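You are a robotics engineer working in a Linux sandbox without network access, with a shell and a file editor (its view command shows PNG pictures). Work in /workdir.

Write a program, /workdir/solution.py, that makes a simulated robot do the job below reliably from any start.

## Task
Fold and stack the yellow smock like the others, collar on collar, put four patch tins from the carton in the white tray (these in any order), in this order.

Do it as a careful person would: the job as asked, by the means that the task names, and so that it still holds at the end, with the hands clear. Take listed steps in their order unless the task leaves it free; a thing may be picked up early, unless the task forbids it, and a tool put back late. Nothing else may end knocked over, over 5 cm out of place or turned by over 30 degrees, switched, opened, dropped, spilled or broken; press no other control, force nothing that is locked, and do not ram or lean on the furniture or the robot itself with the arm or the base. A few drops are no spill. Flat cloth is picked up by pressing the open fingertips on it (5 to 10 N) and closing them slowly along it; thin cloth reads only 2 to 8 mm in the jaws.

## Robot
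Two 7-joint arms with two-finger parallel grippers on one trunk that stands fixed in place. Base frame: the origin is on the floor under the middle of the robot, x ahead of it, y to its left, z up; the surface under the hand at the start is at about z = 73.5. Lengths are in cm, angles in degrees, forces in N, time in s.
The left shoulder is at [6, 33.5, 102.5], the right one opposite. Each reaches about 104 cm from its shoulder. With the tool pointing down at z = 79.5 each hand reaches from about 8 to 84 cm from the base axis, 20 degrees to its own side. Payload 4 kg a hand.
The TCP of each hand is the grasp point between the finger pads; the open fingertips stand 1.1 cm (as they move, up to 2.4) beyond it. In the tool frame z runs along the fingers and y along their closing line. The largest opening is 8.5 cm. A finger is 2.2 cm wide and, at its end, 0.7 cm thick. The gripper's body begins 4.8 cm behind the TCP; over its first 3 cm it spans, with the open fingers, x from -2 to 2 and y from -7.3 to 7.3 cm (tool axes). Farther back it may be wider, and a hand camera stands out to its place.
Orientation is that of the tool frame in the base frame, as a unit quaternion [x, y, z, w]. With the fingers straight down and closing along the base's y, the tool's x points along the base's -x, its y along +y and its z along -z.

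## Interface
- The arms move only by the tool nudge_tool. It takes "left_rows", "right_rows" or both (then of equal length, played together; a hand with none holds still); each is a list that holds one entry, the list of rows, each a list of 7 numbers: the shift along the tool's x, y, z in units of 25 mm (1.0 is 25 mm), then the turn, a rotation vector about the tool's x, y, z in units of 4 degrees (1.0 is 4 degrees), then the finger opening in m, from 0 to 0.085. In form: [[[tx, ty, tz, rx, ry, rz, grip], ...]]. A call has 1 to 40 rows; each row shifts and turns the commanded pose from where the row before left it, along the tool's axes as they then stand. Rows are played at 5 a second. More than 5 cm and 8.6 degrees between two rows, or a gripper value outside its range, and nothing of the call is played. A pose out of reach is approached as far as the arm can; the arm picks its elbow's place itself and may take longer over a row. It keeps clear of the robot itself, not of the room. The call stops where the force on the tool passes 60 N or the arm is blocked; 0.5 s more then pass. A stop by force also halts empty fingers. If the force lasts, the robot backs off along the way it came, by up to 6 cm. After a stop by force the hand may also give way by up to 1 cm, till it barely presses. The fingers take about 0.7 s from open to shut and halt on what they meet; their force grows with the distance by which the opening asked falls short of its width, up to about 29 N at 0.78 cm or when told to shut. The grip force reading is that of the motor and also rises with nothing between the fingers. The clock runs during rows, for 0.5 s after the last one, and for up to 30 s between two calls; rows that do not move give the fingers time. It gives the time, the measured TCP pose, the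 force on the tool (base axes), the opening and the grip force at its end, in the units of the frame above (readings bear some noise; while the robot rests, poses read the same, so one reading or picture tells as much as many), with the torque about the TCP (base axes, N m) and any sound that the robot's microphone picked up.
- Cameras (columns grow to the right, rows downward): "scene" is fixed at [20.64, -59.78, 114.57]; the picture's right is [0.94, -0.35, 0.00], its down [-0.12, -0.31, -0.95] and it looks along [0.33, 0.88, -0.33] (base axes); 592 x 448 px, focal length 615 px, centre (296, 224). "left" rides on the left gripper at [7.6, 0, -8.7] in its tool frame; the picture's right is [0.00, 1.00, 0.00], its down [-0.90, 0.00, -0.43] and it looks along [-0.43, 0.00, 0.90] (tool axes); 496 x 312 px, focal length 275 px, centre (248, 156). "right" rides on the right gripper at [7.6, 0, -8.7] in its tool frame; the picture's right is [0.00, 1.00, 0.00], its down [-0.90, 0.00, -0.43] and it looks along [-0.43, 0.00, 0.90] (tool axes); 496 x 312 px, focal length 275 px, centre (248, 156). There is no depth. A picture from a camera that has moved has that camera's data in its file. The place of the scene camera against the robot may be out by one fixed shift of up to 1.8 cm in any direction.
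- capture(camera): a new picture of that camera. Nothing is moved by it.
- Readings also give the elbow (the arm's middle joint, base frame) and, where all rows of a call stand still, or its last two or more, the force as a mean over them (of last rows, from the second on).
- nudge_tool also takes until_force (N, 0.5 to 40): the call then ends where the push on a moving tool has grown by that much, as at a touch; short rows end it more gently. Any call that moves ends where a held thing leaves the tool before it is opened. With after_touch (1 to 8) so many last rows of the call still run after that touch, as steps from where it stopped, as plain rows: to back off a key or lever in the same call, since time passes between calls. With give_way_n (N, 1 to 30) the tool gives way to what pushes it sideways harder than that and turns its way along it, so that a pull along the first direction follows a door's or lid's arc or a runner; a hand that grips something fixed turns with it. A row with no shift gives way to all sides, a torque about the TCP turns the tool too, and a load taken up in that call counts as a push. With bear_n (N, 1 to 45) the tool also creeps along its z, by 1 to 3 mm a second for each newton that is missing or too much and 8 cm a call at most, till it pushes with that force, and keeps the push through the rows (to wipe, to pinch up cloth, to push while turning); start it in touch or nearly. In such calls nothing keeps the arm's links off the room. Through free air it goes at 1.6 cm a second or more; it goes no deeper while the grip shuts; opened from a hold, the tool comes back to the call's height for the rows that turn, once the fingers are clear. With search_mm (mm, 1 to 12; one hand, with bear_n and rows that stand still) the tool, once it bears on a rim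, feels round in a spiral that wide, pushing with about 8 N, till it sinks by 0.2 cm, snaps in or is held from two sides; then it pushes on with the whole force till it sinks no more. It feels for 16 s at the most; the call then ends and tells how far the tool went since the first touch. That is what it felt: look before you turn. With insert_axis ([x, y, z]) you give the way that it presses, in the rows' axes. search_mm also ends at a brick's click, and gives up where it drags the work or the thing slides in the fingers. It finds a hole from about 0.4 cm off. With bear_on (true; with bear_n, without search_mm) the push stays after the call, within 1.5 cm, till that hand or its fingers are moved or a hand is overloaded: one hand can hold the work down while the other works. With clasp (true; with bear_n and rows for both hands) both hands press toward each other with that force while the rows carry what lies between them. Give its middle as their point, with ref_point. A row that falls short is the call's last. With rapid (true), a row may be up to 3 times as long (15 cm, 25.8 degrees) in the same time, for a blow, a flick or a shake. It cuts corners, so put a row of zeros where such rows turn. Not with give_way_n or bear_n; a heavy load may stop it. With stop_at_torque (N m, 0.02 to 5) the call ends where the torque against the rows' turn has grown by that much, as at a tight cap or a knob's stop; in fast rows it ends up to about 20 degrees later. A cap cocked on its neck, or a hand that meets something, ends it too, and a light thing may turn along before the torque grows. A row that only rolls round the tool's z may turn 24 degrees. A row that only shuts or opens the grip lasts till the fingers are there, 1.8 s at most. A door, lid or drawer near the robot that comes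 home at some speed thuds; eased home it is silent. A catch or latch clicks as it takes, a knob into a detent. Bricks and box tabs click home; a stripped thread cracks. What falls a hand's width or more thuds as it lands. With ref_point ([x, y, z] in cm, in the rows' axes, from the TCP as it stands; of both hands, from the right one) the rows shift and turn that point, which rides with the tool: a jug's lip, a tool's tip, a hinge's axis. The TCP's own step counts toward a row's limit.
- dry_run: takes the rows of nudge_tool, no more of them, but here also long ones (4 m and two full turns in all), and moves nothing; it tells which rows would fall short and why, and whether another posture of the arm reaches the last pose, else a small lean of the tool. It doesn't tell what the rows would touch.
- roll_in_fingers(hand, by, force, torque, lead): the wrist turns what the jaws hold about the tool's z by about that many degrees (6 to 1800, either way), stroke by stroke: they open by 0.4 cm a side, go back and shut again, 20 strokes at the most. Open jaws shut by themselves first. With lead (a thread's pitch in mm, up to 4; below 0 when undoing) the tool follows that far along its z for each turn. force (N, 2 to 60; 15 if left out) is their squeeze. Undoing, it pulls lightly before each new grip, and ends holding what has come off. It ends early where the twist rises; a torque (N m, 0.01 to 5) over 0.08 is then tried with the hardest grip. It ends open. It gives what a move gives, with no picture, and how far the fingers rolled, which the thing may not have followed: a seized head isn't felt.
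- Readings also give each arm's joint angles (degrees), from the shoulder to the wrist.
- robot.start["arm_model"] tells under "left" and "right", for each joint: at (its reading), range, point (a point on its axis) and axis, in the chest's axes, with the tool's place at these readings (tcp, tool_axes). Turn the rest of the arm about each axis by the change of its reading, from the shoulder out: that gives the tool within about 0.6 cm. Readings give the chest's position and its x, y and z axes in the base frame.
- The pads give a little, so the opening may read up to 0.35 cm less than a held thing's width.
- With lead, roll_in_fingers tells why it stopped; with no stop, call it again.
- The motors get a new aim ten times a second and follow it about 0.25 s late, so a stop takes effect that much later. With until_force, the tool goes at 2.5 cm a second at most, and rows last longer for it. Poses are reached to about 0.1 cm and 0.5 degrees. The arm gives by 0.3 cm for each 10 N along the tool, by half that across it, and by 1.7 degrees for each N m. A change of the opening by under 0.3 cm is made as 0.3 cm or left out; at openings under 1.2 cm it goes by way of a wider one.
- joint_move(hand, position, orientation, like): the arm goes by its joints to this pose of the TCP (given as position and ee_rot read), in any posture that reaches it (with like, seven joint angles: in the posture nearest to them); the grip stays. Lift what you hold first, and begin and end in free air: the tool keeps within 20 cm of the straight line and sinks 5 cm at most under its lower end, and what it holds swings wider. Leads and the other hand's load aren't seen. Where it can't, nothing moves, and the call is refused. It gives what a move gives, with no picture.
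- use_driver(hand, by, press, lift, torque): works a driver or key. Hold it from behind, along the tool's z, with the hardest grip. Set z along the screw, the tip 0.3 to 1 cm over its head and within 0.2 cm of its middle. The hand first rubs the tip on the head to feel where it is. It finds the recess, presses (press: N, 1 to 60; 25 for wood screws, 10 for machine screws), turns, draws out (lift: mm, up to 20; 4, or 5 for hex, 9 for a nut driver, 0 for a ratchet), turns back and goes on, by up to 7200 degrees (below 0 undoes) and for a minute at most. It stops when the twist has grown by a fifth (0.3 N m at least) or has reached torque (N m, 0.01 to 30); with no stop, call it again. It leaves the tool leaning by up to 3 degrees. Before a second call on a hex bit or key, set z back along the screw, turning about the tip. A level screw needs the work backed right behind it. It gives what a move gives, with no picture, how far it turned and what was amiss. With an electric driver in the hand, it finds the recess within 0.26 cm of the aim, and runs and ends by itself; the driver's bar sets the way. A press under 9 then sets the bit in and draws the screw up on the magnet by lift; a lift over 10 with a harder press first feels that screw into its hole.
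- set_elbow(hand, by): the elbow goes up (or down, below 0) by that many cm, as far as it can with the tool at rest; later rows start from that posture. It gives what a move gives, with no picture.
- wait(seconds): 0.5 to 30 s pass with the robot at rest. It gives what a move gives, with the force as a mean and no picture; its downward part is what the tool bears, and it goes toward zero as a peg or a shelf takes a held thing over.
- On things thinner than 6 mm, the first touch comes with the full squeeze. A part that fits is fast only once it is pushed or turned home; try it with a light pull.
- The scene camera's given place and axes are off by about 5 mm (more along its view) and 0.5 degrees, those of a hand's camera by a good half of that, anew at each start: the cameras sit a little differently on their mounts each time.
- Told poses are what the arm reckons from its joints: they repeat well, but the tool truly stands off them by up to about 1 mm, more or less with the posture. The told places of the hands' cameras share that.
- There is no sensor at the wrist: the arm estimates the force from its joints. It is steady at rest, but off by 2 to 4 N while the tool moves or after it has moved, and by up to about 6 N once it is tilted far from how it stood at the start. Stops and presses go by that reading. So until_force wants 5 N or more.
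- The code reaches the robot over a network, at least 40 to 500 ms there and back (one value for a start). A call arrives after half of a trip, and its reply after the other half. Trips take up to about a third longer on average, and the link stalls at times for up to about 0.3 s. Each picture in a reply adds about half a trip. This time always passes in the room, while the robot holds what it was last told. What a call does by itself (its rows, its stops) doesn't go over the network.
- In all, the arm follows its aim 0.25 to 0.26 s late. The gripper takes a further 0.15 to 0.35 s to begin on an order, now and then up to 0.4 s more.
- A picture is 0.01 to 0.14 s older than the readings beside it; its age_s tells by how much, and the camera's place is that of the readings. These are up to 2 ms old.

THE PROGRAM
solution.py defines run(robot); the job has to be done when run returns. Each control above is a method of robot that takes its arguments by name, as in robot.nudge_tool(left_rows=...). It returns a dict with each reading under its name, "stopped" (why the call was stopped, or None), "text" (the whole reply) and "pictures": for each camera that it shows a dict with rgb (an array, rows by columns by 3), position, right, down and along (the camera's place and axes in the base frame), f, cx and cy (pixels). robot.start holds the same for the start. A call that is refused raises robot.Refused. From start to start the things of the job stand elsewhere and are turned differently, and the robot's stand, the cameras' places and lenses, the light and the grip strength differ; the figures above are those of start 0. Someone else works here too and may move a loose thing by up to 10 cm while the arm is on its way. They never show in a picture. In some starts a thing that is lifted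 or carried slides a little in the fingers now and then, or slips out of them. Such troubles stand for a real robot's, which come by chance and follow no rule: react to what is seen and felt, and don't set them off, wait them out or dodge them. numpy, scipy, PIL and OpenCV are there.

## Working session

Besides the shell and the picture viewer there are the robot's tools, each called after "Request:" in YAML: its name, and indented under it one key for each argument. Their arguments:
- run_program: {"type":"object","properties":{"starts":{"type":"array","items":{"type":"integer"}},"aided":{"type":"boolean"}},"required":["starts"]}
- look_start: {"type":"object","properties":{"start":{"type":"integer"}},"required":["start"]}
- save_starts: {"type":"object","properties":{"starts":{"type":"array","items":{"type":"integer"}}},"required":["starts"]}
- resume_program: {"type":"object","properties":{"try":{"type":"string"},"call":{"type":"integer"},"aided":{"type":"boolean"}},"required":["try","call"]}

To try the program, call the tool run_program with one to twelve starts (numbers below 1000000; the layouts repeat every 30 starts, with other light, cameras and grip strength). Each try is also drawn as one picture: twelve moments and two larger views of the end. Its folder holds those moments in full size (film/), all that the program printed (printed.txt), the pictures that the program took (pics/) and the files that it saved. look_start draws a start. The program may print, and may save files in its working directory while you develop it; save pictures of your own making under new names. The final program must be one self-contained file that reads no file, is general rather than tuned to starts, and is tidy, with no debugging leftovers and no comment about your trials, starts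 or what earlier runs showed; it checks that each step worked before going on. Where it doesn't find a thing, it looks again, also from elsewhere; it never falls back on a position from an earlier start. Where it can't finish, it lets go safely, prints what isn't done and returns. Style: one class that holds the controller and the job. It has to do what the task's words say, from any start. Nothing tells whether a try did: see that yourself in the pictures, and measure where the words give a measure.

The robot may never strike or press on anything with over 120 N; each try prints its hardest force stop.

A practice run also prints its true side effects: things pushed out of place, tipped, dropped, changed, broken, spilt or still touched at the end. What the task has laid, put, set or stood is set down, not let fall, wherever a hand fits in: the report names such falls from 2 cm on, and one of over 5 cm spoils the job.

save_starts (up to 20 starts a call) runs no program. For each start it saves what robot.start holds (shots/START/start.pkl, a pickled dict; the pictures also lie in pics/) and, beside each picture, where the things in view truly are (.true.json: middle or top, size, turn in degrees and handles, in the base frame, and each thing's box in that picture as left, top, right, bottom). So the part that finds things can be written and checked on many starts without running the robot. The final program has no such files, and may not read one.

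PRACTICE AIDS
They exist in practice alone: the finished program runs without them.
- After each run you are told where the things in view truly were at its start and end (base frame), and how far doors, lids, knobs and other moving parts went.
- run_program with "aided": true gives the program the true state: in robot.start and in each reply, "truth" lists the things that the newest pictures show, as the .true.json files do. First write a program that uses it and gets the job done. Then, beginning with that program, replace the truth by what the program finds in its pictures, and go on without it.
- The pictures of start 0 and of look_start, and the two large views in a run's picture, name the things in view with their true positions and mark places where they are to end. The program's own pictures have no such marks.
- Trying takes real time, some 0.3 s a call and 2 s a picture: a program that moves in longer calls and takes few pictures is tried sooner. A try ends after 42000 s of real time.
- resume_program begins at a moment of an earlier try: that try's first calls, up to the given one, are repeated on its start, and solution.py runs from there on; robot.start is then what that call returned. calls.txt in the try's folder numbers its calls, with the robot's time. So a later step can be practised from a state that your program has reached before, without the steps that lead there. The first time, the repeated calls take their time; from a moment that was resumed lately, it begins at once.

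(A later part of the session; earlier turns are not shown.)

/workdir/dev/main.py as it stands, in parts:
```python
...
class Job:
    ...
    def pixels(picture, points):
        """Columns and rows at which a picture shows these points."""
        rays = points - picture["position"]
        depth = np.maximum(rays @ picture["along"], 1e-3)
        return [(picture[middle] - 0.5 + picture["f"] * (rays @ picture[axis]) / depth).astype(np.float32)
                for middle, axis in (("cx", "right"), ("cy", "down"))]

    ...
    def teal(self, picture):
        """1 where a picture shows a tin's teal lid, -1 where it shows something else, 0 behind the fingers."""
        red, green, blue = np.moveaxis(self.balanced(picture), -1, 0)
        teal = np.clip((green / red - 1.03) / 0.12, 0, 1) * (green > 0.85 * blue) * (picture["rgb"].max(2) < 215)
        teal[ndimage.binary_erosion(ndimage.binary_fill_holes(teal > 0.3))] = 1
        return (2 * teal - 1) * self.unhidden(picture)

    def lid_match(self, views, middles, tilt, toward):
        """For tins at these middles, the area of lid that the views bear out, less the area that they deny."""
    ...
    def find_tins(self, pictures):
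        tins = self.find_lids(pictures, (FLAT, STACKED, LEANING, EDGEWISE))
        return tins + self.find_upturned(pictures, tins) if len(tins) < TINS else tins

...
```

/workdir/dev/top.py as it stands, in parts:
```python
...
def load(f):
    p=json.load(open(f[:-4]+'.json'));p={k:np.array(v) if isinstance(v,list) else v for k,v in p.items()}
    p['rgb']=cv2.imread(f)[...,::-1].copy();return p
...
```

Request:
run_program:
  starts: [105,108,109,110,114,122,127,101,103,116]
  aided: true

```text
start 105: the program ran to its end; ended at 422 s after 199 calls; force stops 0; side effects: none; picture: runs/015_start105/film.png
truly, at the start (base frame, cm): yellow rain smock middle [51.0, -7.0, 73.9], its own corners (two of the hem, then the upper outer ends) [[24.7, 10.6, 74.2], [25.4, -25.1, 74.7], [63.9, -33.9, 74.5], [62.8, 20.5, 74.5]], the middle of its top edge [73.4, -6.5, 73.7], 100% lying open; patch tin middle [76.2, 22.4, 75.2], turned -34.0 degrees; white tray top [67.9, 54.8, 73.9], turned -103.0 degrees; patch tin middle [72.1, 33.8, 75.2], turned -11.0 degrees; patch tin middle [79.9, 29.9, 75.2], turned 12.0 degrees; patch tin middle [68.3, 26.3, 75.2], turned -57.0 degrees; folded rain smock middle [36.9, 38.9, 79.6], turned -97.0 degrees; folded rain smock middle [37.7, 39.5, 77.5], turned -96.0 degrees; folded rain smock middle [36.7, 39.0, 75.6], turned -98.0 degrees; brown work board middle [37.1, 39.0, 74.0], turned -97.0 degrees; order tray middle [67.9, 54.8, 75.0], turned -103.0 degrees
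truly, at the end (base frame, cm): yellow rain smock middle [51.0, -7.0, 73.8], its own corners (two of the hem, then the upper outer ends) [[24.7, 10.7, 74.1], [25.4, -25.1, 74.7], [63.9, -33.9, 74.5], [62.8, 20.5, 74.5]], the middle of its top edge [73.4, -6.5, 73.7], 100% lying open; patch tin middle [67.5, 39.3, 75.6], turned 45.0 degrees; white tray top [67.9, 54.8, 73.9], turned -103.0 degrees; patch tin middle [65.6, 58.2, 75.2], turned -21.0 degrees; patch tin middle [71.7, 56.8, 75.2], turned -61.0 degrees; patch tin middle [68.8, 49.8, 75.2], turned 41.0 degrees; folded rain smock middle [36.9, 38.9, 79.6], turned -97.0 degrees; folded rain smock middle [37.7, 39.5, 77.5], turned -96.0 degrees; folded rain smock middle [36.7, 39.0, 75.6], turned -98.0 degrees; carton middle [74.4, 27.7, 74.2], turned -27.0 degrees; brown work board middle [37.1, 39.0, 74.0], turned -97.0 degrees; order tray middle [67.9, 54.8, 75.0], turned -103.0 degrees; smock tub middle [64.2, -48.7, 77.0], turned -90.0 degrees
FAIL a tin cannot be brought into the tray

start 108: the program ran to its end; ended at 337 s after 114 calls; force stops 0; side effects: none; picture: runs/015_start108/film.png
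truly, at the start (base frame, cm): yellow rain smock middle [51.0, -21.9, 73.9], its own corners (two of the hem, then the upper outer ends) [[23.9, -5.5, 74.2], [26.2, -41.2, 74.7], [65.1, -48.3, 74.5], [61.6, 6.0, 74.5]], the middle of its top edge [73.3, -20.5, 73.7], 100% lying open; patch tin middle [76.6, 22.3, 75.2], turned 44.0 degrees; white tray top [68.1, 42.9, 73.9], turned -74.0 degrees; patch tin middle [77.3, 13.9, 75.2], turned -2.0 degrees; patch tin middle [67.9, 21.6, 75.2], turned 21.0 degrees; patch tin middle [68.5, 13.2, 75.2], turned -25.0 degrees; folded rain smock middle [39.6, 20.4, 79.6], turned -85.0 degrees; folded rain smock middle [39.5, 21.6, 77.5], turned -84.0 degrees; folded rain smock middle [39.4, 20.3, 75.6], turned -86.0 degrees; brown work board middle [39.8, 20.5, 74.0], turned -85.0 degrees; order tray middle [68.1, 42.9, 75.0], turned -74.0 degrees; carton middle [72.6, 17.8, 74.2], turned 5.0 degrees
truly, at the end (base frame, cm): yellow rain smock middle [51.0, -21.9, 73.8], its own corners (two of the hem, then the upper outer ends) [[23.9, -5.5, 74.1], [26.2, -41.2, 74.7], [65.1, -48.3, 74.5], [61.6, 6.0, 74.5]], the middle of its top edge [73.3, -20.5, 73.7], 100% lying open; patch tin middle [52.0, -13.4, 76.2], turned 78.0 degrees; white tray top [68.1, 42.8, 73.9], turned -74.0 degrees; patch tin middle [69.2, 40.4, 75.2], turned 25.0 degrees; patch tin middle [63.6, 44.9, 75.2], turned 86.0 degrees; patch tin middle [71.0, 47.1, 75.2], turned 51.0 degrees; smock tub middle [64.8, -65.4, 77.0], turned -91.0 degrees
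FAIL a tin is not in sight

start 109: the program ran to its end; ended at 393 s after 171 calls; force stops 0; side effects: none; picture: runs/015_start109/film.png
truly, at the start (base frame, cm): yellow rain smock middle [49.2, -12.1, 73.9], its own corners (two of the hem, then the upper outer ends) [[76.0, -28.8, 74.2], [74.2, 6.9, 74.7], [35.4, 14.4, 74.5], [38.3, -39.9, 74.5]], the middle of its top edge [26.8, -13.2, 73.7], 100% lying open; patch tin middle [73.0, 18.0, 75.2], turned -49.0 degrees; white tray top [71.3, 48.3, 73.9], turned -69.0 degrees; patch tin middle [64.6, 17.6, 75.2], turned -95.0 degrees; patch tin middle [64.2, 26.4, 75.2], turned -118.0 degrees; patch tin middle [72.6, 26.8, 75.2], turned -72.0 degrees; folded rain smock middle [38.3, 33.8, 79.6], turned -97.0 degrees; order tray middle [71.3, 48.3, 75.0], turned -69.0 degrees; folded rain smock middle [39.1, 34.3, 77.5], turned -96.0 degrees; folded rain smock middle [38.0, 33.8, 75.6], turned -98.0 degrees; brown work board middle [38.5, 33.8, 74.0], turned -97.0 degrees; carton middle [68.6, 22.2, 74.2], turned -88.0 degrees
truly, at the end (base frame, cm): yellow rain smock middle [49.2, -12.1, 73.8], its own corners (two of the hem, then the upper outer ends) [[76.0, -28.9, 74.1], [74.2, 6.9, 74.7], [35.4, 14.4, 74.5], [38.2, -39.9, 74.5]], the middle of its top edge [26.8, -13.2, 73.7], 100% lying open; patch tin middle [51.3, 0.2, 76.2], turned -98.0 degrees; patch tin middle [73.1, 52.0, 75.2], turned -20.0 degrees; patch tin middle [67.1, 49.8, 75.2], turned -10.0 degrees; patch tin middle [74.6, 44.6, 75.2], turned -117.0 degrees; smock tub middle [66.4, -52.0, 77.0], turned -94.0 degrees
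FAIL a tin cannot be brought into the tray

start 110: the program ran to its end; ended at 286 s after 131 calls; force stops 0; side effects: none; picture: runs/015_start110/film.png
truly, at the start (base frame, cm): yellow rain smock middle [51.0, -7.1, 73.9], its own corners (two of the hem, then the upper outer ends) [[26.3, 12.7, 74.2], [24.0, -23.0, 74.7], [61.6, -35.0, 74.5], [65.0, 19.3, 74.5]], the middle of its top edge [73.3, -8.5, 73.7], 100% lying open; patch tin middle [67.8, 26.3, 75.2], turned -118.0 degrees; white tray top [69.1, 55.7, 73.9], turned -86.0 degrees; patch tin middle [78.8, 31.5, 75.2], turned -95.0 degrees; patch tin middle [71.0, 34.5, 75.2], turned -141.0 degrees; patch tin middle [75.7, 23.3, 75.2], turned -72.0 degrees; folded rain smock middle [37.9, 42.2, 79.6], turned -100.0 degrees; folded rain smock middle [38.6, 42.7, 77.5], turned -99.0 degrees; folded rain smock middle [37.6, 42.2, 75.6], turned -100.0 degrees; brown work board middle [38.1, 42.2, 74.0], turned -100.0 degrees; carton middle [73.3, 28.9, 74.2], turned -111.0 degrees; order tray middle [69.1, 55.7, 75.0], turned -86.0 degrees
truly, at the end (base frame, cm): yellow rain smock middle [51.0, -7.1, 73.8], its own corners (two of the hem, then the upper outer ends) [[26.4, 12.8, 74.0], [24.0, -22.9, 74.7], [61.6, -35.0, 74.5], [65.1, 19.3, 74.5]], the middle of its top edge [73.3, -8.5, 73.7], 100% lying open; patch tin middle [66.7, 51.2, 75.2], turned 68.0 degrees; white tray top [69.1, 55.7, 73.9], turned -86.0 degrees; patch tin middle [65.0, 58.2, 75.2], turned -119.0 degrees; patch tin middle [72.9, 58.7, 75.2], turned -112.0 degrees; patch tin middle [71.8, 52.5, 75.2], turned -47.0 degrees; smock tub middle [65.0, -50.0, 77.0], turned -90.0 degrees;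 carton middle [73.3, 28.8, 74.2], turned -111.0 degrees; folded rain smock middle [37.9, 42.2, 79.6], turned -100.0 degrees; folded rain smock middle [38.6, 42.7, 77.5], turned -99.0 degrees

start 114: the program ran to its end; ended at 302 s after 139 calls; force stops 0; side effects: none; picture: runs/015_start114/film.png
truly, at the start (base frame, cm): yellow rain smock middle [54.2, -2.0, 73.9], its own corners (two of the hem, then the upper outer ends) [[79.4, -21.0, 74.2], [80.7, 14.7, 74.7], [42.7, 25.6, 74.5], [40.9, -28.7, 74.5]], the middle of its top edge [31.8, -1.2, 73.7], 100% lying open; patch tin middle [75.1, 34.6, 75.2], turned 155.0 degrees; white tray top [70.3, 59.2, 73.9], turned -93.0 degrees; patch tin middle [75.9, 26.3, 75.2], turned -159.0 degrees; patch tin middle [67.1, 25.4, 75.2], turned -136.0 degrees; patch tin middle [66.4, 33.8, 75.2], turned 178.0 degrees; folded rain smock middle [42.3, 41.0, 79.6], turned -95.0 degrees; folded rain smock middle [43.1, 41.6, 77.5], turned -95.0 degrees; folded rain smock middle [42.0, 41.0, 75.6], turned -96.0 degrees; brown work board middle [42.5, 41.0, 74.0], turned -95.0 degrees; order tray middle [70.3, 59.2, 75.0], turned -93.0 degrees
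truly, at the end (base frame, cm): yellow rain smock middle [54.2, -2.0, 73.8], its own corners (two of the hem, then the upper outer ends) [[79.4, -21.1, 74.1], [80.7, 14.7, 74.7], [42.7, 25.6, 74.5], [40.9, -28.7, 74.5]], the middle of its top edge [31.8, -1.2, 73.7], 100% lying open; patch tin middle [72.5, 54.7, 75.2], turned -162.0 degrees; patch tin middle [74.5, 61.9, 75.2], turned -155.0 degrees; patch tin middle [66.8, 62.3, 75.2], turned -161.0 degrees; patch tin middle [66.8, 55.3, 75.2], turned 30.0 degrees; carton middle [71.1, 30.0, 74.2], turned -175.0 degrees; smock tub middle [70.8, -43.9, 77.0], turned -95.0 degrees

start 122: the program ran to its end; ended at 429 s after 174 calls; force stops 0; side effects: none; picture: runs/015_start122/film.png
truly, at the start (base frame, cm): yellow rain smock middle [51.0, -2.0, 73.9], its own corners (two of the hem, then the upper outer ends) [[25.2, 16.3, 74.2], [24.9, -19.4, 74.7], [63.1, -29.3, 74.5], [63.5, 25.1, 74.5]], the middle of its top edge [73.4, -2.2, 73.7], 100% lying open; patch tin middle [74.3, 26.4, 75.2], turned -49.0 degrees; white tray top [64.3, 60.4, 73.9], turned -102.0 degrees; patch tin middle [79.9, 32.7, 75.2], turned -3.0 degrees; patch tin middle [73.3, 38.5, 75.2], turned -26.0 degrees; patch tin middle [67.7, 32.3, 75.2], turned -72.0 degrees; order tray middle [64.3, 60.4, 75.0], turned -102.0 degrees; folded rain smock middle [36.2, 37.7, 79.6], turned -86.0 degrees; folded rain smock middle [36.2, 39.0, 77.5], turned -86.0 degrees; folded rain smock middle [36.0, 37.7, 75.6], turned -87.0 degrees; brown work board middle [36.4, 37.8, 74.0], turned -86.0 degrees; carton middle [73.8, 32.5, 74.2], turned -42.0 degrees
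truly, at the end (base frame, cm): yellow rain smock middle [51.0, -2.0, 73.8], its own corners (two of the hem, then the upper outer ends) [[25.2, 16.4, 74.1], [24.9, -19.4, 74.7], [63.2, -29.3, 74.5], [63.6, 25.1, 74.5]], the middle of its top edge [73.4, -2.2, 73.7], 100% lying open; patch tin middle [65.4, 56.4, 75.2], turned -119.0 degrees; patch tin middle [61.3, 65.0, 75.2], turned -84.0 degrees; patch tin middle [68.9, 63.3, 75.2], turned -23.0 degrees; patch tin middle [60.0, 58.5, 75.2], turned -145.0 degrees; smock tub middle [64.5, -45.9, 77.0], turned -92.0 degrees

start 127: the program ran to its end; ended at 263 s after 119 calls; force stops 0; side effects: none; picture: runs/015_start127/film.png
truly, at the start (base frame, cm): yellow rain smock middle [51.0, -16.9, 73.9], its own corners (two of the hem, then the upper outer ends) [[23.9, -0.5, 74.2], [26.2, -36.2, 74.7], [65.1, -43.2, 74.5], [61.5, 11.0, 74.5]], the middle of its top edge [73.3, -15.5, 73.7], 100% lying open; patch tin middle [78.1, 28.8, 75.2], turned 66.0 degrees; patch tin middle [81.8, 21.3, 75.2], turned 20.0 degrees; patch tin middle [70.2, 24.9, 75.2], turned 43.0 degrees; patch tin middle [74.0, 17.4, 75.2], turned -3.0 degrees; folded rain smock middle [38.2, 28.5, 79.6], turned -84.0 degrees; folded rain smock middle [38.0, 29.7, 77.5], turned -83.0 degrees; folded rain smock middle [37.9, 28.4, 75.6], turned -85.0 degrees; brown work board middle [38.4, 28.5, 74.0], turned -84.0 degrees; order tray middle [69.9, 47.6, 75.0], turned -81.0 degrees
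truly, at the end (base frame, cm): yellow rain smock middle [51.0, -16.9, 73.8], its own corners (two of the hem, then the upper outer ends) [[23.9, -0.5, 74.1], [26.2, -36.2, 74.7], [65.1, -43.2, 74.5], [61.5, 11.0, 74.5]], the middle of its top edge [73.3, -15.5, 73.7], 100% lying open; patch tin middle [74.4, 45.5, 75.2], turned -138.0 degrees; patch tin middle [73.3, 52.2, 75.2], turned 64.0 degrees; patch tin middle [65.5, 51.0, 75.2], turned 30.0 degrees; patch tin middle [66.6, 44.2, 75.2], turned -77.0 degrees; smock tub middle [66.2, -59.3, 77.0], turned -90.0 degrees; folded rain smock middle [38.2, 28.5, 79.6], turned -84.0 degrees

start 101: the program ran to its end; ended at 275 s after 119 calls; force stops 0; side effects: none; picture: runs/015_start101/film.png
truly, at the start (base frame, cm): yellow rain smock middle [49.2, -17.0, 73.9], its own corners (two of the hem, then the upper outer ends) [[75.5, -34.6, 74.2], [74.7, 1.2, 74.7], [36.1, 9.8, 74.5], [37.5, -44.5, 74.5]], the middle of its top edge [26.8, -17.6, 73.7], 100% lying open; patch tin middle [78.7, 19.0, 75.2], turned 53.0 degrees; patch tin middle [74.3, 11.4, 75.2], turned 30.0 degrees; patch tin middle [67.0, 15.6, 75.2], turned 76.0 degrees; patch tin middle [71.4, 23.2, 75.2], turned 99.0 degrees; folded rain smock middle [37.9, 27.9, 79.6], turned -87.0 degrees; folded rain smock middle [37.8, 29.1, 77.5], turned -86.0 degrees; folded rain smock middle [37.6, 27.9, 75.6], turned -88.0 degrees; brown work board middle [38.1, 27.9, 74.0], turned -87.0 degrees; carton middle [72.9, 17.3, 74.2], turned 60.0 degrees; order tray middle [70.9, 46.6, 75.0], turned -99.0 degrees
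truly, at the end (base frame, cm): yellow rain smock middle [49.2, -17.0, 73.8], its own corners (two of the hem, then the upper outer ends) [[75.5, -34.6, 74.1], [74.7, 1.2, 74.7], [36.1, 9.8, 74.5], [37.5, -44.5, 74.5]], the middle of its top edge [26.8, -17.6, 73.7], 100% lying open; patch tin middle [75.5, 50.5, 75.2], turned 127.0 degrees; patch tin middle [68.0, 51.6, 75.2], turned 37.0 degrees; patch tin middle [67.0, 44.8, 75.2], turned 46.0 degrees; patch tin middle [73.9, 44.0, 75.2], turned 80.0 degrees; smock tub middle [66.4, -57.0, 77.0], turned -91.0 degrees; carton middle [72.9, 17.3, 74.2], turned 60.0 degrees; folded rain smock middle [37.9, 27.9, 79.6], turned -87.0 degrees

start 103: the program ran to its end; ended at 371 s after 141 calls; force stops 0; side effects: none; picture: runs/015_start103/film.png
truly, at the start (base frame, cm): yellow rain smock middle [51.0, -2.0, 73.9], its own corners (two of the hem, then the upper outer ends) [[25.2, 16.4, 74.2], [24.9, -19.4, 74.7], [63.1, -29.3, 74.5], [63.6, 25.1, 74.5]], the middle of its top edge [73.4, -2.2, 73.7], 100% lying open; patch tin middle [76.5, 41.6, 75.2], turned 97.0 degrees; white tray top [58.5, 60.9, 73.9], turned -92.0 degrees; patch tin middle [68.3, 39.5, 75.2], turned 143.0 degrees; patch tin middle [78.6, 33.0, 75.2], turned 74.0 degrees; patch tin middle [70.5, 31.0, 75.2], turned 120.0 degrees; folded rain smock middle [39.1, 35.6, 79.6], turned -91.0 degrees; folded rain smock middle [39.5, 36.4, 77.5], turned -90.0 degrees; order tray middle [58.5, 60.9, 75.0], turned -92.0 degrees; folded rain smock middle [38.8, 35.5, 75.6], turned -92.0 degrees; brown work board middle [39.3, 35.6, 74.0], turned -91.0 degrees; carton middle [73.5, 36.3, 74.2], turned 104.0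 degrees
truly, at the end (base frame, cm): yellow rain smock middle [51.0, -2.0, 73.8], its own corners (two of the hem, then the upper outer ends) [[25.2, 16.4, 74.1], [24.9, -19.4, 74.7], [63.1, -29.3, 74.5], [63.6, 25.1, 74.5]], the middle of its top edge [73.4, -2.2, 73.7], 100% lying open; patch tin middle [61.6, 57.2, 75.2], turned 31.0 degrees; patch tin middle [54.9, 64.2, 75.2], turned 111.0 degrees; patch tin middle [62.6, 64.0, 75.2], turned 120.0 degrees; patch tin middle [55.3, 57.2, 75.2], turned -82.0 degrees; smock tub middle [64.0, -45.7, 77.0], turned -90.0 degrees

start 116: the program ran to its end; ended at 331 s after 139 calls; force stops 0; side effects: none; picture: runs/015_start116/film.png
truly, at the start (base frame, cm): yellow rain smock middle [51.0, -12.0, 73.9], its own corners (two of the hem, then the upper outer ends) [[25.0, 6.1, 74.2], [25.1, -29.6, 74.7], [63.4, -39.1, 74.5], [63.3, 15.2, 74.5]], the middle of its top edge [73.4, -12.0, 73.7], 100% lying open; patch tin middle [68.9, 29.9, 75.2], turned 161.0 degrees; white tray top [63.4, 55.1, 73.9], turned -78.0 degrees; patch tin middle [77.5, 28.0, 75.2], turned 138.0 degrees; patch tin middle [75.7, 19.8, 75.2], turned -176.0 degrees; patch tin middle [67.1, 21.7, 75.2], turned -153.0 degrees; order tray middle [63.4, 55.1, 75.0], turned -78.0 degrees; folded rain smock middle [37.5, 25.6, 79.6], turned -94.0 degrees; folded rain smock middle [38.3, 26.2, 77.5], turned -93.0 degrees; folded rain smock middle [37.2, 25.6, 75.6], turned -95.0 degrees; brown work board middle [37.7, 25.7, 74.0], turned -94.0 degrees; carton middle [72.3, 24.9, 74.2], turned 168.0 degrees
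truly, at the end (base frame, cm): yellow rain smock middle [51.0, -12.0, 73.8], its own corners (two of the hem, then the upper outer ends) [[25.0, 6.2, 74.1], [25.1, -29.6, 74.7], [63.4, -39.2, 74.5], [63.3, 15.2, 74.5]], the middle of its top edge [73.4, -12.0, 73.7], 100% lying open; patch tin middle [67.2, 52.6, 75.2], turned -93.0 degrees; patch tin middle [58.9, 57.4, 75.2], turned 111.0 degrees; patch tin middle [66.6, 59.1, 75.2], turned -131.0 degrees; patch tin middle [61.6, 51.1, 75.2], turned -29.0 degrees; smock tub middle [65.1, -55.1, 77.0], turned -89.0 degrees
```

```bash
cd /workdir; for n in 105 108 109; do echo == $n; grep -h NOTE runs/015_start$n/log.txt | cut -c6-200; done; for n in 110 114 122 127 101 103 116; do echo == $n; grep -h NOTE runs/015_start$n/log.txt | grep -v "TRUE \[\]" | cut -c6-170; done
```

```text
== 105
see 4 tray [68.1 54.7] n 4 in 0 TRUE []
DROP
see 12 tray [68.1 54.5] [67. 40.] t180/1.3 w6.1 n 4 in 0 TRUE [([67.3, 40.0, 75.6], 160)]
take (180, 1.3) False 7.09
see 17 tray [68.1 54.4] [67. 40.] t180/1.3 w6.0 n 4 in 0 TRUE [([67.3, 39.9, 75.6], 160)]
take (180, 1.3) False 7.09
SHORT 114.2 None left hand out of reach, approached as far as the arm can: row 7 (row 7: joint 6 at its end (1 is at the shoulder); short by 0.8 cm and 0.0 degrees)
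see 14 tray [68.1 54.5] [67. 40.] t180/1.3 w6.2 n 4 in 0 TRUE [([67.3, 39.8, 75.6], 160)]
see 15 tray [68.1 54.5] [67. 40.] t180/1.3 w6.3 n 4 in 1 TRUE [([67.3, 39.8, 75.6], 160)]
see 15 tray [68.1 54.6] [67. 40.] t180/1.3 w6.3 n 4 in 2 TRUE [([67.3, 39.8, 75.6], 160)]
DROP
see 20 tray [68.1 54.6] [68. 44.] t0/3.9 w1.6 [67. 40.] t180/1.3 w6.4 n 4 in 2 TRUE [([67.3, 39.8, 75.6], 160), ([67.8, 44.6, 78.0], 6)]
take (0, 3.9) True 4.92
see 13 tray [68.1 54.6] [67. 40.] t180/1.3 w6.5 n 4 in 2 TRUE [([67.3, 39.8, 75.6], 160)]
see 21 tray [68.1 54.6] [67. 40.] t180/1.3 w6.4 n 4 in 3 TRUE [([67.3, 39.8, 75.6], 160)]
take (180, 1.3) False 7.05
SHORT 368.3 None left hand out of reach, approached as far as the arm can: row 7 (row 7: joint 6 at its end (1 is at the shoulder); short by 0.9 cm and 0.0 degrees)
see 12 tray [68.1 54.5] [67. 39.] t180/1.3 w6.6 n 4 in 3 TRUE [([67.4, 39.5, 75.6], 160)]
take (180, 1.3) False 7.05
SHORT 402.6 None left hand out of reach, approached as far as the arm can: row 7 (row 7: joint 6 at its end (1 is at the shoulder); short by 1.1 cm and 0.0 degrees)
see 13 tray [68.1 54.6] [67. 39.] t180/1.3 w6.8 n 4 in 3 TRUE [([67.5, 39.3, 75.6], 160)]
== 108
see 6 tray [68.1 42.9] n 4 in 0 TRUE []
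SHORT 39.3 stopped in row 2 (left hand): the held thing left the tool; the commanded pose is now the measured one
take (180, 1.3) False 4.28
see 6 tray [68.1 42.9] n 4 in 0 TRUE []
take (180, 1.3) True 5.08
see 57 tray [68. 43.] n 3 in 0 TRUE [([52.0, -13.4, 76.2], 90)]
SHORT 168.1 stopped in row 9 (left hand): the held thing left the tool; the commanded pose is now the measured one
see 30 tray [68.1 42.8] n 3 in 1 TRUE [([52.0, -13.4, 76.2], 90)]
see 29 tray [68.1 42.8] n 3 in 2 TRUE [([52.0, -13.4, 76.2], 90)]
see 29 tray [68.1 42.7] n 3 in 3 TRUE [([52.0, -13.4, 76.2], 90)]
== 109
see 5 tray [70.7 47.9] n 4 in 0 TRUE []
take (180, 1.3) True 5.0
see 20 tray [70.7 47.9] [50.  0.] t90/2.3 w29.3 n 4 in 0 TRUE [([52.1, 0.1, 76.2], 89)]
take (90, 2.3) False 6.08
see 53 tray [70.7 47.9] [50.  0.] t90/2.3 w29.2 n 4 in 0 TRUE [([52.0, 0.1, 76.2], 90)]
take (90, 2.3) False 6.12
see 18 tray [70.7 47.9] [50.  0.] t90/2.3 w29.3 n 4 in 0 TRUE [([51.9, 0.1, 76.2], 90)]
take (90, 2.3) False 6.12
see 18 tray [70.7 47.9] [50.  0.] t90/2.3 w29.5 n 4 in 0 TRUE [([51.7, 0.1, 76.2], 90)]
see 15 tray [70.7 47.9] [50.  0.] t90/2.3 w29.6 n 4 in 1 TRUE [([51.7, 0.1, 76.2], 90)]
see 14 tray [70.8 47.9] [50.  0.] t90/2.3 w29.8 n 4 in 2 TRUE [([51.7, 0.1, 76.2], 90)]
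see 16 tray [70.7 47.9] [50.  0.] t90/2.3 w29.7 n 4 in 3 TRUE [([51.7, 0.1, 76.2], 90)]
take (90, 2.3) False 6.12
see 15 tray [70.7 47.9] [49.  0.] t90/2.3 w29.6 n 4 in 3 TRUE [([51.6, 0.1, 76.2], 90)]
take (90, 2.3) False 6.12
see 17 tray [70.8 47.9] [49.  0.] t90/2.3 w30.1 n 4 in 3 TRUE [([51.3, 0.2, 76.2], 89)]
== 110
DROP
see 12 tray [68.9 55.3] [70. 50.] t90/2.3 w-3.3 n 4 in 1 TRUE [([70.0, 50.8, 76.4], 90)]
take (90, 2.3) True 2.59
DROP
take (0, 1.3) False 7.03
== 114
DROP
see 11 tray [70.3 58.8] [71. 41.] t90/2.3 w9.1 n 4 in 0 TRUE [([70.3, 41.6, 76.0], 90)]
take (90, 2.3) True 2.59
DROP
see 18 tray [70.3 58.8] [71. 47.] t90/2.3 w3.4 n 4 in 2 TRUE [([71.1, 47.3, 76.0], 90)]
take (90, 2.3) True 2.59
== 122
DROP
see 16 tray [64.2 60.8] [68. 58.] t180/1.3 w-2.7 n 4 in 1 TRUE [([68.5, 58.0, 75.2], 180)]
take (180, 1.3) True 5.14
see 21 tray [64.2 60.8] [50.  5.] t90/2.3 w49.6 n 4 in 0 TRUE [([50.2, 4.1, 76.2], 90)]
take (90, 2.3) True 2.59
DROP
see 20 tray [64.2 60.8] [63. 51.] t45/2.6 w1.8 n 4 in 2 TRUE [([63.4, 50.1, 76.3], 53)]
take (45, 2.6) False 6.1
see 17 tray [64.3 60.9] [63. 51.] t45/2.6 w2.0 n 4 in 2 TRUE [([63.4, 50.2, 76.3], 52)]
take (45, 2.6) True 4.92
== 127
DROP
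see 12 tray [69.7 48.1] [72. 36.] t90/2.3 w3.8 n 4 in 0 TRUE [([72.3, 35.6, 76.0], 90)]
take (90, 2.3) True 2.61
DROP
== 101
DROP
DROP
see 14 tray [71.4 47.7] [67. 33.] t90/2.3 w7.0 n 4 in 2 TRUE [([66.5, 32.9, 76.0], 90)]
take (90, 2.3) True 2.6
== 103
DROP
see 17 tray [59.1 60.7] [59. 55.] t90/2.3 w-2.8 n 4 in 1 TRUE [([58.2, 55.5, 76.4], 90)]
take (90, 2.3) True 2.6
DROP
see 23 tray [59.  60.8] [61. 48.] t90/2.3 w3.9 n 4 in 2 TRUE [([60.8, 48.4, 76.0], 90)]
take (90, 2.3) True 2.6
== 116
DROP
see 14 tray [63.3 55. ] [70. 45.] t90/2.3 w2.9 n 4 in 0 TRUE [([70.0, 44.8, 76.0], 90)]
take (90, 2.3) True 2.58
DROP
see 22 tray [63.3 55. ] [68. 46.] t45/2.6 w2.0 n 4 in 2 TRUE [([68.3, 45.5, 76.2], 50)]
take (45, 2.6) True 5.02
SHORT 244.1 None left hand out of reach, approached as far as the arm can: row 2 (row 2: joint 4 at its end (1 is at the shoulder); short by 2.3 cm and 0.0 degrees)
```

```bash
cd /workdir; ls runs/015_start109/pics | head -60 | tr '\n' ' '; echo; grep -n "take\|see" runs/015_start109/log.txt | head; sed -n '/NOTE see 20 tray/,/NOTE see 53/p' runs/015_start109/log.txt | cut -c1-170; cat dev/mont.py | head -20; cat dev/top.py | head -30
```

```text
000_left.json 000_left.png 000_right.json 000_right.png 000_scene.json 000_scene.png 007_left.json 007_left.png 010_left.json 010_left.png 024_scene.json 024_scene.png 027_left.json 027_left.png 030_left.json 030_left.png 032_left.json 032_left.png 035_left.json 035_left.png 037_left.json 037_left.png 047_left.json 047_left.png 049_left.json 049_left.png 052_left.json 052_left.png 054_left.json 054_left.png 057_left.json 057_left.png 059_left.json 059_left.png 062_left.json 062_left.png 064_left.json 064_left.png 067_left.json 067_left.png 069_left.json 069_left.png 078_left.json 078_left.png 080_left.json 080_left.png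 082_left.json 082_left.png 085_left.json 085_left.png 087_left.json 087_left.png 096_left.json 096_left.png 098_left.json 098_left.png 100_left.json 100_left.png 103_left.json 103_left.png 
6:NOTE see 5 tray [70.7 47.9] n 4 in 0 TRUE []
12:NOTE take (180, 1.3) True 5.0
23:NOTE see 20 tray [70.7 47.9] [50.  0.] t90/2.3 w29.3 n 4 in 0 TRUE [([52.1, 0.1, 76.2], 89)]
28:NOTE take (90, 2.3) False 6.08
40:NOTE see 53 tray [70.7 47.9] [50.  0.] t90/2.3 w29.2 n 4 in 0 TRUE [([52.0, 0.1, 76.2], 90)]
45:NOTE take (90, 2.3) False 6.12
52:NOTE see 18 tray [70.7 47.9] [50.  0.] t90/2.3 w29.3 n 4 in 0 TRUE [([51.9, 0.1, 76.2], 90)]
57:NOTE take (90, 2.3) False 6.12
64:NOTE see 18 tray [70.7 47.9] [50.  0.] t90/2.3 w29.5 n 4 in 0 TRUE [([51.7, 0.1, 76.2], 90)]
79:NOTE see 15 tray [70.7 47.9] [50.  0.] t90/2.3 w29.6 n 4 in 1 TRUE [([51.7, 0.1, 76.2], 90)]
NOTE see 20 tray [70.7 47.9] [50.  0.] t90/2.3 w29.3 n 4 in 0 TRUE [([52.1, 0.1, 76.2], 89)]
[77.5 +7.6s real 18] l[49.9, 0.2, 87.0] F[-0.2, 0.0, 0.4] o8.47 J[42, 42, 9, 80, -7, 60, 70] 
[79.5 +2.0s real 6] l[49.9, 0.2, 83.0] F[1.4, -0.1, -0.2] o6.08 J[41, 44, 8, 82, -7, 54, 70] 
[81.7 +2.2s real 25] l[50.1, 0.1, 80.4] F[0.6, 2.0, 3.1] o6.12 J[42, 47, 9, 83, -9, 50, 70] 
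[82.7 +1.0s real 11] l[49.8, 0.3, 82.9] F[-0.3, 0.5, -0.9] o6.08 J[42, 45, 9, 82, -8, 55, 70] 
NOTE take (90, 2.3) False 6.08
[84.6 +1.9s real 6] l[49.8, 0.3, 89.9] F[1.3, -0.2, -0.7] o8.53 J[42, 40, 9, 77, -6, 64, 69] 
[87.8 +3.2s real 8] l[64.1, 25.0, 104.4] F[0.9, 2.5, -1.8] o8.53 J[35, 26, 39, 82, -19, 56, 6] 
[89.7 +1.9s real 5] l[64.1, 49.9, 104.3] F[0.4, 1.4, -1.0] o8.53 J[1, 29, 35, 77, -30, 62, 39] 
[96.0 +6.3s real 15] l[59.0, 58.0, 108.3] F[1.9, 0.5, -0.8] o8.53 J[-10, 26, 35, 75, -30, 68, 47] 
[98.4 +2.4s real 6] l[65.1, 20.0, 108.2] F[2.0, 2.7, -1.9] o8.53 J[38, 28, 38, 72, -15, 64, -2] 
[107.4 +9.0s real 17] l[77.1, 20.0, 104.2] F[1.8, 2.3, -0.6] o8.53 J[24, 46, 32, 45, -23, 72, -1] 
[110.5 +3.1s real 6] l[51.4, 0.0, 108.2] F[1.7, 0.5, -0.9] o8.53 J[64, 28, 40, 70, -11, 74, -28] 
[114.5 +4.0s real 8] l[77.0, 49.9, 104.5] F[2.3, 1.7, -0.7] o8.53 J[-6, 47, 31, 42, -32, 75, 27] 
[117.5 +3.0s real 7] l[47.5, 66.0, 108.2] F[1.2, 0.5, 0.1] o8.53 J[-22, 25, 35, 72, -24, 80, 56] 
[135.0 +17.5s real 35] l[39.1, 10.8, 98.1] F[1.1, 0.6, -0.5] o8.53 J[44, 13, 10, 104, 1, 59, -35] 
[137.4 +2.4s real 4] l[39.2, -10.8, 98.3] F[1.4, 2.1, -0.5] o8.53 J[58, 33, 6, 73, 0, 71, -53] 
NOTE see 53 tray [70.7 47.9] [50.  0.] t90/2.3 w29.2 n 4 in 0 TRUE [([52.0, 0.1, 76.2], 90)]
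import sys,cv2,numpy as np,os
def mont(files,out,cols=3,w=496):
    ims=[]
    for f in files:
        im=cv2.imread(f) if isinstance(f,str) else f
        im=cv2.resize(im,(w,int(im.shape[0]*w/im.shape[1])),interpolation=cv2.INTER_AREA if w<im.shape[1] else cv2.INTER_CUBIC)
        if isinstance(f,str): cv2.putText(im,os.path.basename(f)[:-4],(4,14),0,0.45,(255,255,255),1)
        ims.append(im)
    rows=[]
    for i in range(0,len(ims),cols):
        r=ims[i:i+cols];H=max(a.shape[0] for a in r)
        r=[np.pad(a,((0,H-a.shape[0]),(0,0),(0,0))) for a in r]+[np.zeros((H,w,3),np.uint8)]*(cols-len(r))
        rows.append(np.hstack(r))
    cv2.imwrite(out,np.vstack(rows))
if __name__=='__main__':
    mont(sys.argv[3:],'view/m.png',int(sys.argv[1]),int(sys.argv[2]))
import json,cv2,numpy as np,sys
def load(f):
    p=json.load(open(f[:-4]+'.json'));p={k:np.array(v) if isinstance(v,list) else v for k,v in p.items()}
    p['rgb']=cv2.imread(f)[...,::-1].copy();return p
def top(p,z=74,box=(10,95,-60,70),s=8,grid=True):
    xs=np.arange(box[1],box[0],-1/s);ys=np.arange(box[3],box[2],-1/s)
    X,Y=np.meshgrid(xs,ys,indexing='ij');D=np.dstack([X,Y,0*X+z])-p['position']
    w=D@p['along'];w=np.where(w>1,w,1e-6)
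    u=p['cx']+p['f']*(D@p['right'])/w-.5;v=p['cy']+p['f']*(D@p['down'])/w-.5
    im=cv2.remap(p['rgb'],u.astype('f4'),v.astype('f4'),cv2.INTER_CUBIC)[...,::-1].copy()
    if grid:
        for x in range(-100,150,10):
            for y in range(-100,100,10):
                cv2.drawMarker(im,(int((box[3]-y)*s),int((box[1]-x)*s)),(255,0,255),0,5)
            cv2.putText(im,str(x),(0,int((box[1]-x)*s)+4),0,.4,(255,255,255))
        for y in range(-100,100,10):cv2.putText(im,str(y),(int((box[3]-y)*s)-8,12),0,.4,(255,255,255))
    return im
if __name__=='__main__':
    cv2.imwrite('view/m.png',np.hstack([top(load(f),float(sys.argv[1]),eval(sys.argv[2]),float(sys.argv[3])) for f in sys.argv[4:]]))
```

```bash
cd /workdir; d=runs/015_start109/pics; python3 dev/mont.py 3 496 $d/027_left.png $d/030_left.png $d/032_left.png $d/035_left.png $d/037_left.png $d/024_scene.png
```

```text
(no output)
```

View /workdir/view/m.png

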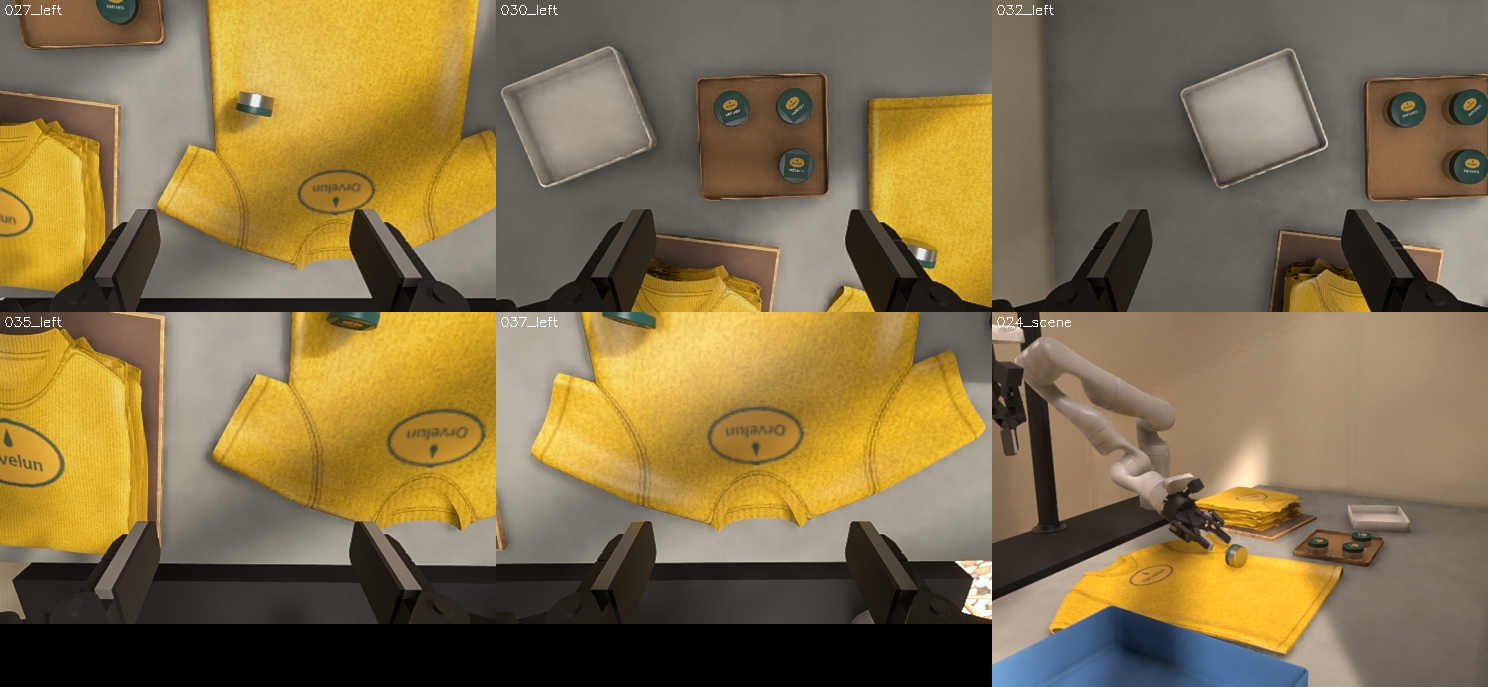

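```bash
cd /workdir; cat > dev/t_edge.py <<'Q'
import sys;sys.path[:0]=['/workdir/dev']
import numpy as np,cv2,main as S
from top import load
j=S.Job.__new__(S.Job)
d=sys.argv[1]+'/pics/';P=[load(d+'%03d_left.png'%int(i)) for i in sys.argv[4:]]
x,y=float(sys.argv[2]),float(sys.argv[3])
print([(t.xy.round(1),t.lie.tilt,round(t.toward)) for t in j.find_tins(P)])
ims=[]
for p in P:
    c,r=[int(a) for a in j.pixels(p,np.array([x,y,76.2]))]
    if not(0<c<496 and -20<r<312):continue
    t=j.teal(p);a=np.pad(p['rgb'][...,::-1],((60,60),(60,60),(0,0)))[r+20:r+100,c+20:c+100];b=np.pad(((t+1)*127).astype('u1'),60)[r+20:r+100,c+20:c+100]
    ims.append(cv2.resize(np.vstack([a,np.dstack([b]*3)]),None,fx=3,fy=3,interpolation=0))
cv2.imwrite('view/m.png',np.hstack(ims))
views=[(p,j.teal(p)) for p in P]
for tw in range(0,360,30):
    sp=np.array([[x+a,y+b,76.2] for a in np.arange(-3,3,.25) for b in np.arange(-3,3,.25)])
    m=j.lid_match(views,sp,90,tw);print(tw,m.max().round(1),sp[m.argmax()][:2],end='; ')
Q
python3 dev/t_edge.py runs/015_start109 52 0.1 27 30 32 35 37
```

```text
[(array([64.1, 17.3]), 0, 5), (array([72.1, 26.4]), 0, 4), (array([72.5, 17.6]), 0, 5), (array([49.9,  0.2]), 90, 349)]
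0 4.1 [50.   0.1]; 30 -4.2 [52.5   2.35]; 60 -4.2 [53.5   2.85]; 90 -3.9 [53.5   0.85]; 120 -1.6 [53.25  0.6 ]; 150 1.2 [52.25 -0.4 ]; 180 3.1 [52.  -0.4]; 210 -1.2 [52.75 -0.4 ]; 240 -3.0 [53.5  0.6]; 270 -3.3 [52.75  1.85]; 300 -1.2 [51.75  0.35]; 330 1.5 [50.5   0.35]; 
```

View /workdir/view/m.png

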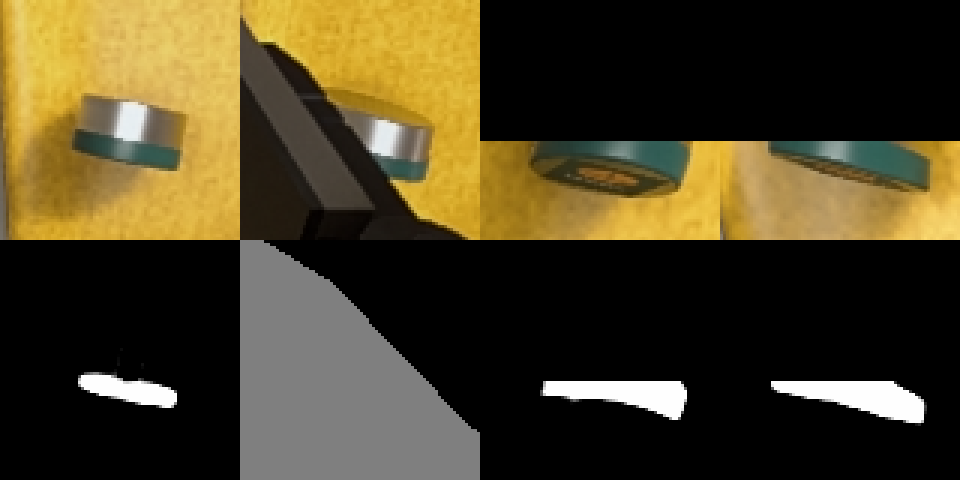

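```bash
cd /workdir; sed -n '/NOTE see 12 tray/,/NOTE see 14/p' runs/015_start105/log.txt | cut -c1-150 | head -40; sed -n '/NOTE see 6 tray/,/NOTE take/p' runs/015_start108/log.txt | cut -c1-150 | head -12
```

```text
NOTE see 12 tray [68.1 54.5] [67. 40.] t180/1.3 w6.1 n 4 in 0 TRUE [([67.3, 40.0, 75.6], 160)]
[61.0 +7.8s real 20] l[67.7, 40.6, 87.4] F[-0.2, -0.6, 0.5] o8.51 J[-15, 65, -10, 31, -2, 97, -26] 
[62.1 +1.1s real 3] l[67.8, 40.5, 81.0] F[-1.1, 0.6, -0.5] o7.05 J[-15, 69, -10, 36, -2, 90, -25] 
[64.4 +2.3s real 6] l[67.8, 40.5, 77.0] F[-1.5, -1.1, -0.5] o7.05 J[-15, 71, -9, 39, -2, 84, -24] 
[66.0 +1.6s real 8] l[67.8, 40.5, 77.1] F[-1.3, -1.4, 0.3] o5.32 J[-15, 71, -9, 38, -2, 85, -23] 
[67.4 +1.4s real 7] l[67.8, 40.5, 77.0] F[-0.4, -1.3, 0.7] o7.09 J[-15, 71, -9, 39, -2, 85, -24] 
[68.4 +1.0s real 3] l[67.8, 40.5, 77.6] F[1.2, -1.4, -1.3] o7.09 J[-15, 71, -9, 37, -2, 87, -24] 
[69.8 +1.4s real 4] l[67.8, 40.5, 77.6] F[0.9, -1.6, -1.3] o5.24 J[-15, 71, -9, 37, -2, 87, -24] 
[71.0 +1.2s real 4] l[67.8, 40.5, 77.6] F[1.0, -1.8, -1.4] o7.09 J[-15, 71, -9, 37, -2, 87, -24] 
[72.2 +1.2s real 4] l[67.8, 40.5, 81.5] F[-1.2, -2.1, 0.0] o7.09 J[-15, 68, -9, 36, -3, 90, -24] 
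NOTE take (180, 1.3) False 7.09
[75.0 +2.8s real 8] l[67.6, 40.5, 97.5] F[-0.2, -0.8, -0.6] o8.51 J[-13, 67, -9, 9, -4, 118, -28] 
[77.8 +2.8s real 8] l[64.4, 54.5, 104.2] F[2.3, -3.1, -0.9] o8.51 J[-38, 32, -24, 71, 6, 59, 17] 
[80.8 +3.0s real 8] l[63.9, 26.1, 104.5] F[1.4, -3.6, -1.0] o8.51 J[-6, 25, -22, 81, 17, 55, -20] 
[89.1 +8.3s real 20] l[54.6, 50.8, 98.3] F[1.7, -3.1, -1.1] o8.51 J[-41, 23, -23, 95, 4, 47, 19] 
[91.6 +2.5s real 6] l[54.5, 29.0, 98.1] F[0.5, -2.1, -0.3] o8.51 J[-12, 18, -23, 102, 14, 44, -18] 
NOTE see 17 tray [68.1 54.4] [67. 40.] t180/1.3 w6.0 n 4 in 0 TRUE [([67.3, 39.9, 75.6], 160)]
[100.2 +8.6s real 19] l[67.8, 40.5, 87.4] F[-2.4, 0.4, -0.5] o8.51 J[-15, 66, -14, 30, 1, 98, -27] 
[101.2 +1.0s real 5] l[68.0, 40.4, 81.0] F[-1.9, -0.2, 0.5] o7.05 J[-16, 69, -13, 35, 1, 90, -26] 
[103.5 +2.3s real 6] l[67.9, 40.5, 77.0] F[-2.1, -2.7, 1.6] o7.05 J[-16, 72, -13, 37, 1, 86, -25] 
[105.8 +2.3s real 8] l[67.8, 40.5, 77.1] F[-2.7, -2.3, 3.7] o5.32 J[-16, 72, -13, 37, 1, 86, -25] 
[107.0 +1.2s real 4] l[67.8, 40.5, 76.9] F[-1.5, -1.0, 1.3] o7.05 J[-16, 72, -13, 37, 1, 86, -25] 
[107.9 +0.9s real 2] l[67.9, 40.5, 77.6] F[-1.4, 0.0, 0.0] o7.05 J[-16, 71, -13, 38, 1, 86, -25] 
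[109.8 +1.9s real 5] l[67.9, 40.5, 77.6] F[-1.5, -0.1, 0.2] o5.21 J[-16, 71, -13, 37, 1, 86, -25] 
[111.0 +1.2s real 3] l[67.9, 40.5, 77.6] F[-1.6, -0.2, 0.2] o7.09 J[-16, 71, -13, 38, 1, 86, -25] 
[112.0 +1.0s real 2] l[67.9, 40.4, 81.6] F[-0.4, -1.4, -0.4] o7.09 J[-16, 69, -13, 35, 0, 91, -25] 
NOTE take (180, 1.3) False 7.09
[114.2 +2.2s real 5] l[67.7, 40.5, 96.8] F[-1.6, -1.5, -0.4] o7.09 J[-13, 68, -12, 8, -1, 117, -28] 
NOTE SHORT 114.2 None left hand out of reach, approached as far as the arm can: row 7 (row 7: joint 6 at its end (1 is at the shoulder); short by 0.8 
[116.7 +2.5s real 5] l[64.2, 54.4, 104.3] F[0.8, -2.9, -0.5] o8.51 J[-39, 31, -24, 72, 6, 58, 18] 
[118.9 +2.2s real 5] l[64.1, 26.0, 104.2] F[0.5, -2.2, -0.7] o8.51 J[-5, 25, -21, 81, 17, 55, -20] 
[126.2 +7.3s real 25] l[54.4, 50.7, 98.1] F[0.1, -2.1, -0.2] o8.51 J[-43, 23, -25, 96, 4, 46, 18] 
[128.7 +2.5s real 5] l[54.5, 28.8, 98.3] F[-1.0, -1.2, -0.5] o8.51 J[-12, 18, -23, 102, 13, 45, -17] 
NOTE see 14 tray [68.1 54.5] [67. 40.] t180/1.3 w6.2 n 4 in 0 TRUE [([67.3, 39.8, 75.6], 160)]
NOTE see 12 tray [68.1 54.5] [67. 39.] t180/1.3 w6.6 n 4 in 3 TRUE [([67.4, 39.5, 75.6], 160)]
[388.2 +7.9s real 22] l[68.0, 39.7, 87.4] F[-1.0, -1.5, 1.4] o8.51 J[-12, 66, -12, 30, 4, 98, -14] 
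[389.7 +1.5s real 3] l[67.9, 39.7, 81.0] F[-1.0, -1.8, 0.5] o7.05 J[-12, 68, -11, 36, 4, 90, -14] 
[392.0 +2.3s real 7] l[67.9, 39.8, 77.0] F[-1.3, -1.2, 1.0] o7.05 J[-12, 71, -11, 37, 4, 86, -13] 
[393.6 +1.6s real 5] l[67.9, 39.8, 77.0] F[-1.7, -1.0, 2.8] o5.28 J[-12, 71, -11, 37, 4, 86, -13] 
[394.8 +1.2s real 5] l[67.9, 39.8, 76.9] F[-2.0, -0.7, 1.2] o7.05 J[-12, 71, -11, 37, 4, 86, -13] 
NOTE see 6 tray [68.1 42.9] n 4 in 0 TRUE []
[30.9 +8.5s real 17] l[68.4, 21.2, 87.6] F[-3.0, -1.0, -2.2] o8.52 J[12, 63, -8, 34, 14, 94, 13] 
[33.0 +2.1s real 5] l[68.1, 21.0, 81.0] F[-2.7, -0.2, -1.9] o7.04 J[13, 66, -7, 40, 14, 84, 11] 
[35.6 +2.6s real 7] l[68.3, 21.1, 77.0] F[-2.2, -1.0, -1.0] o7.04 J[12, 69, -7, 41, 14, 81, 11] 
[37.9 +2.3s real 8] l[68.3, 21.0, 77.0] F[-2.4, -0.1, -2.1] o5.08 J[13, 69, -7, 41, 14, 81, 11] 
[39.3 +1.4s real 6] l[68.3, 21.1, 81.1] F[-2.3, 0.4, -1.8] o4.28 J[12, 66, -7, 40, 14, 85, 11] 
NOTE SHORT 39.3 stopped in row 2 (left hand): the held thing left the tool; the commanded pose is now the measured one
NOTE take (180, 1.3) False 4.28
NOTE see 6 tray [68.1 42.9] n 4 in 0 TRUE []
[56.9 +9.2s real 19] l[69.0, 12.6, 87.6] F[-1.3, 0.2, -2.3] o8.52 J[20, 63, -5, 33, 13, 89, 13] 
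[58.9 +2.0s real 5] l[68.8, 12.4, 80.9] F[-2.3, -0.4, -2.1] o7.0 J[20, 66, -5, 39, 13, 80, 11] 
[61.3 +2.4s real 5] l[68.8, 12.5, 77.0] F[-1.6, -0.6, -1.8] o7.0 J[20, 68, -5, 41, 13, 76, 11] 
```

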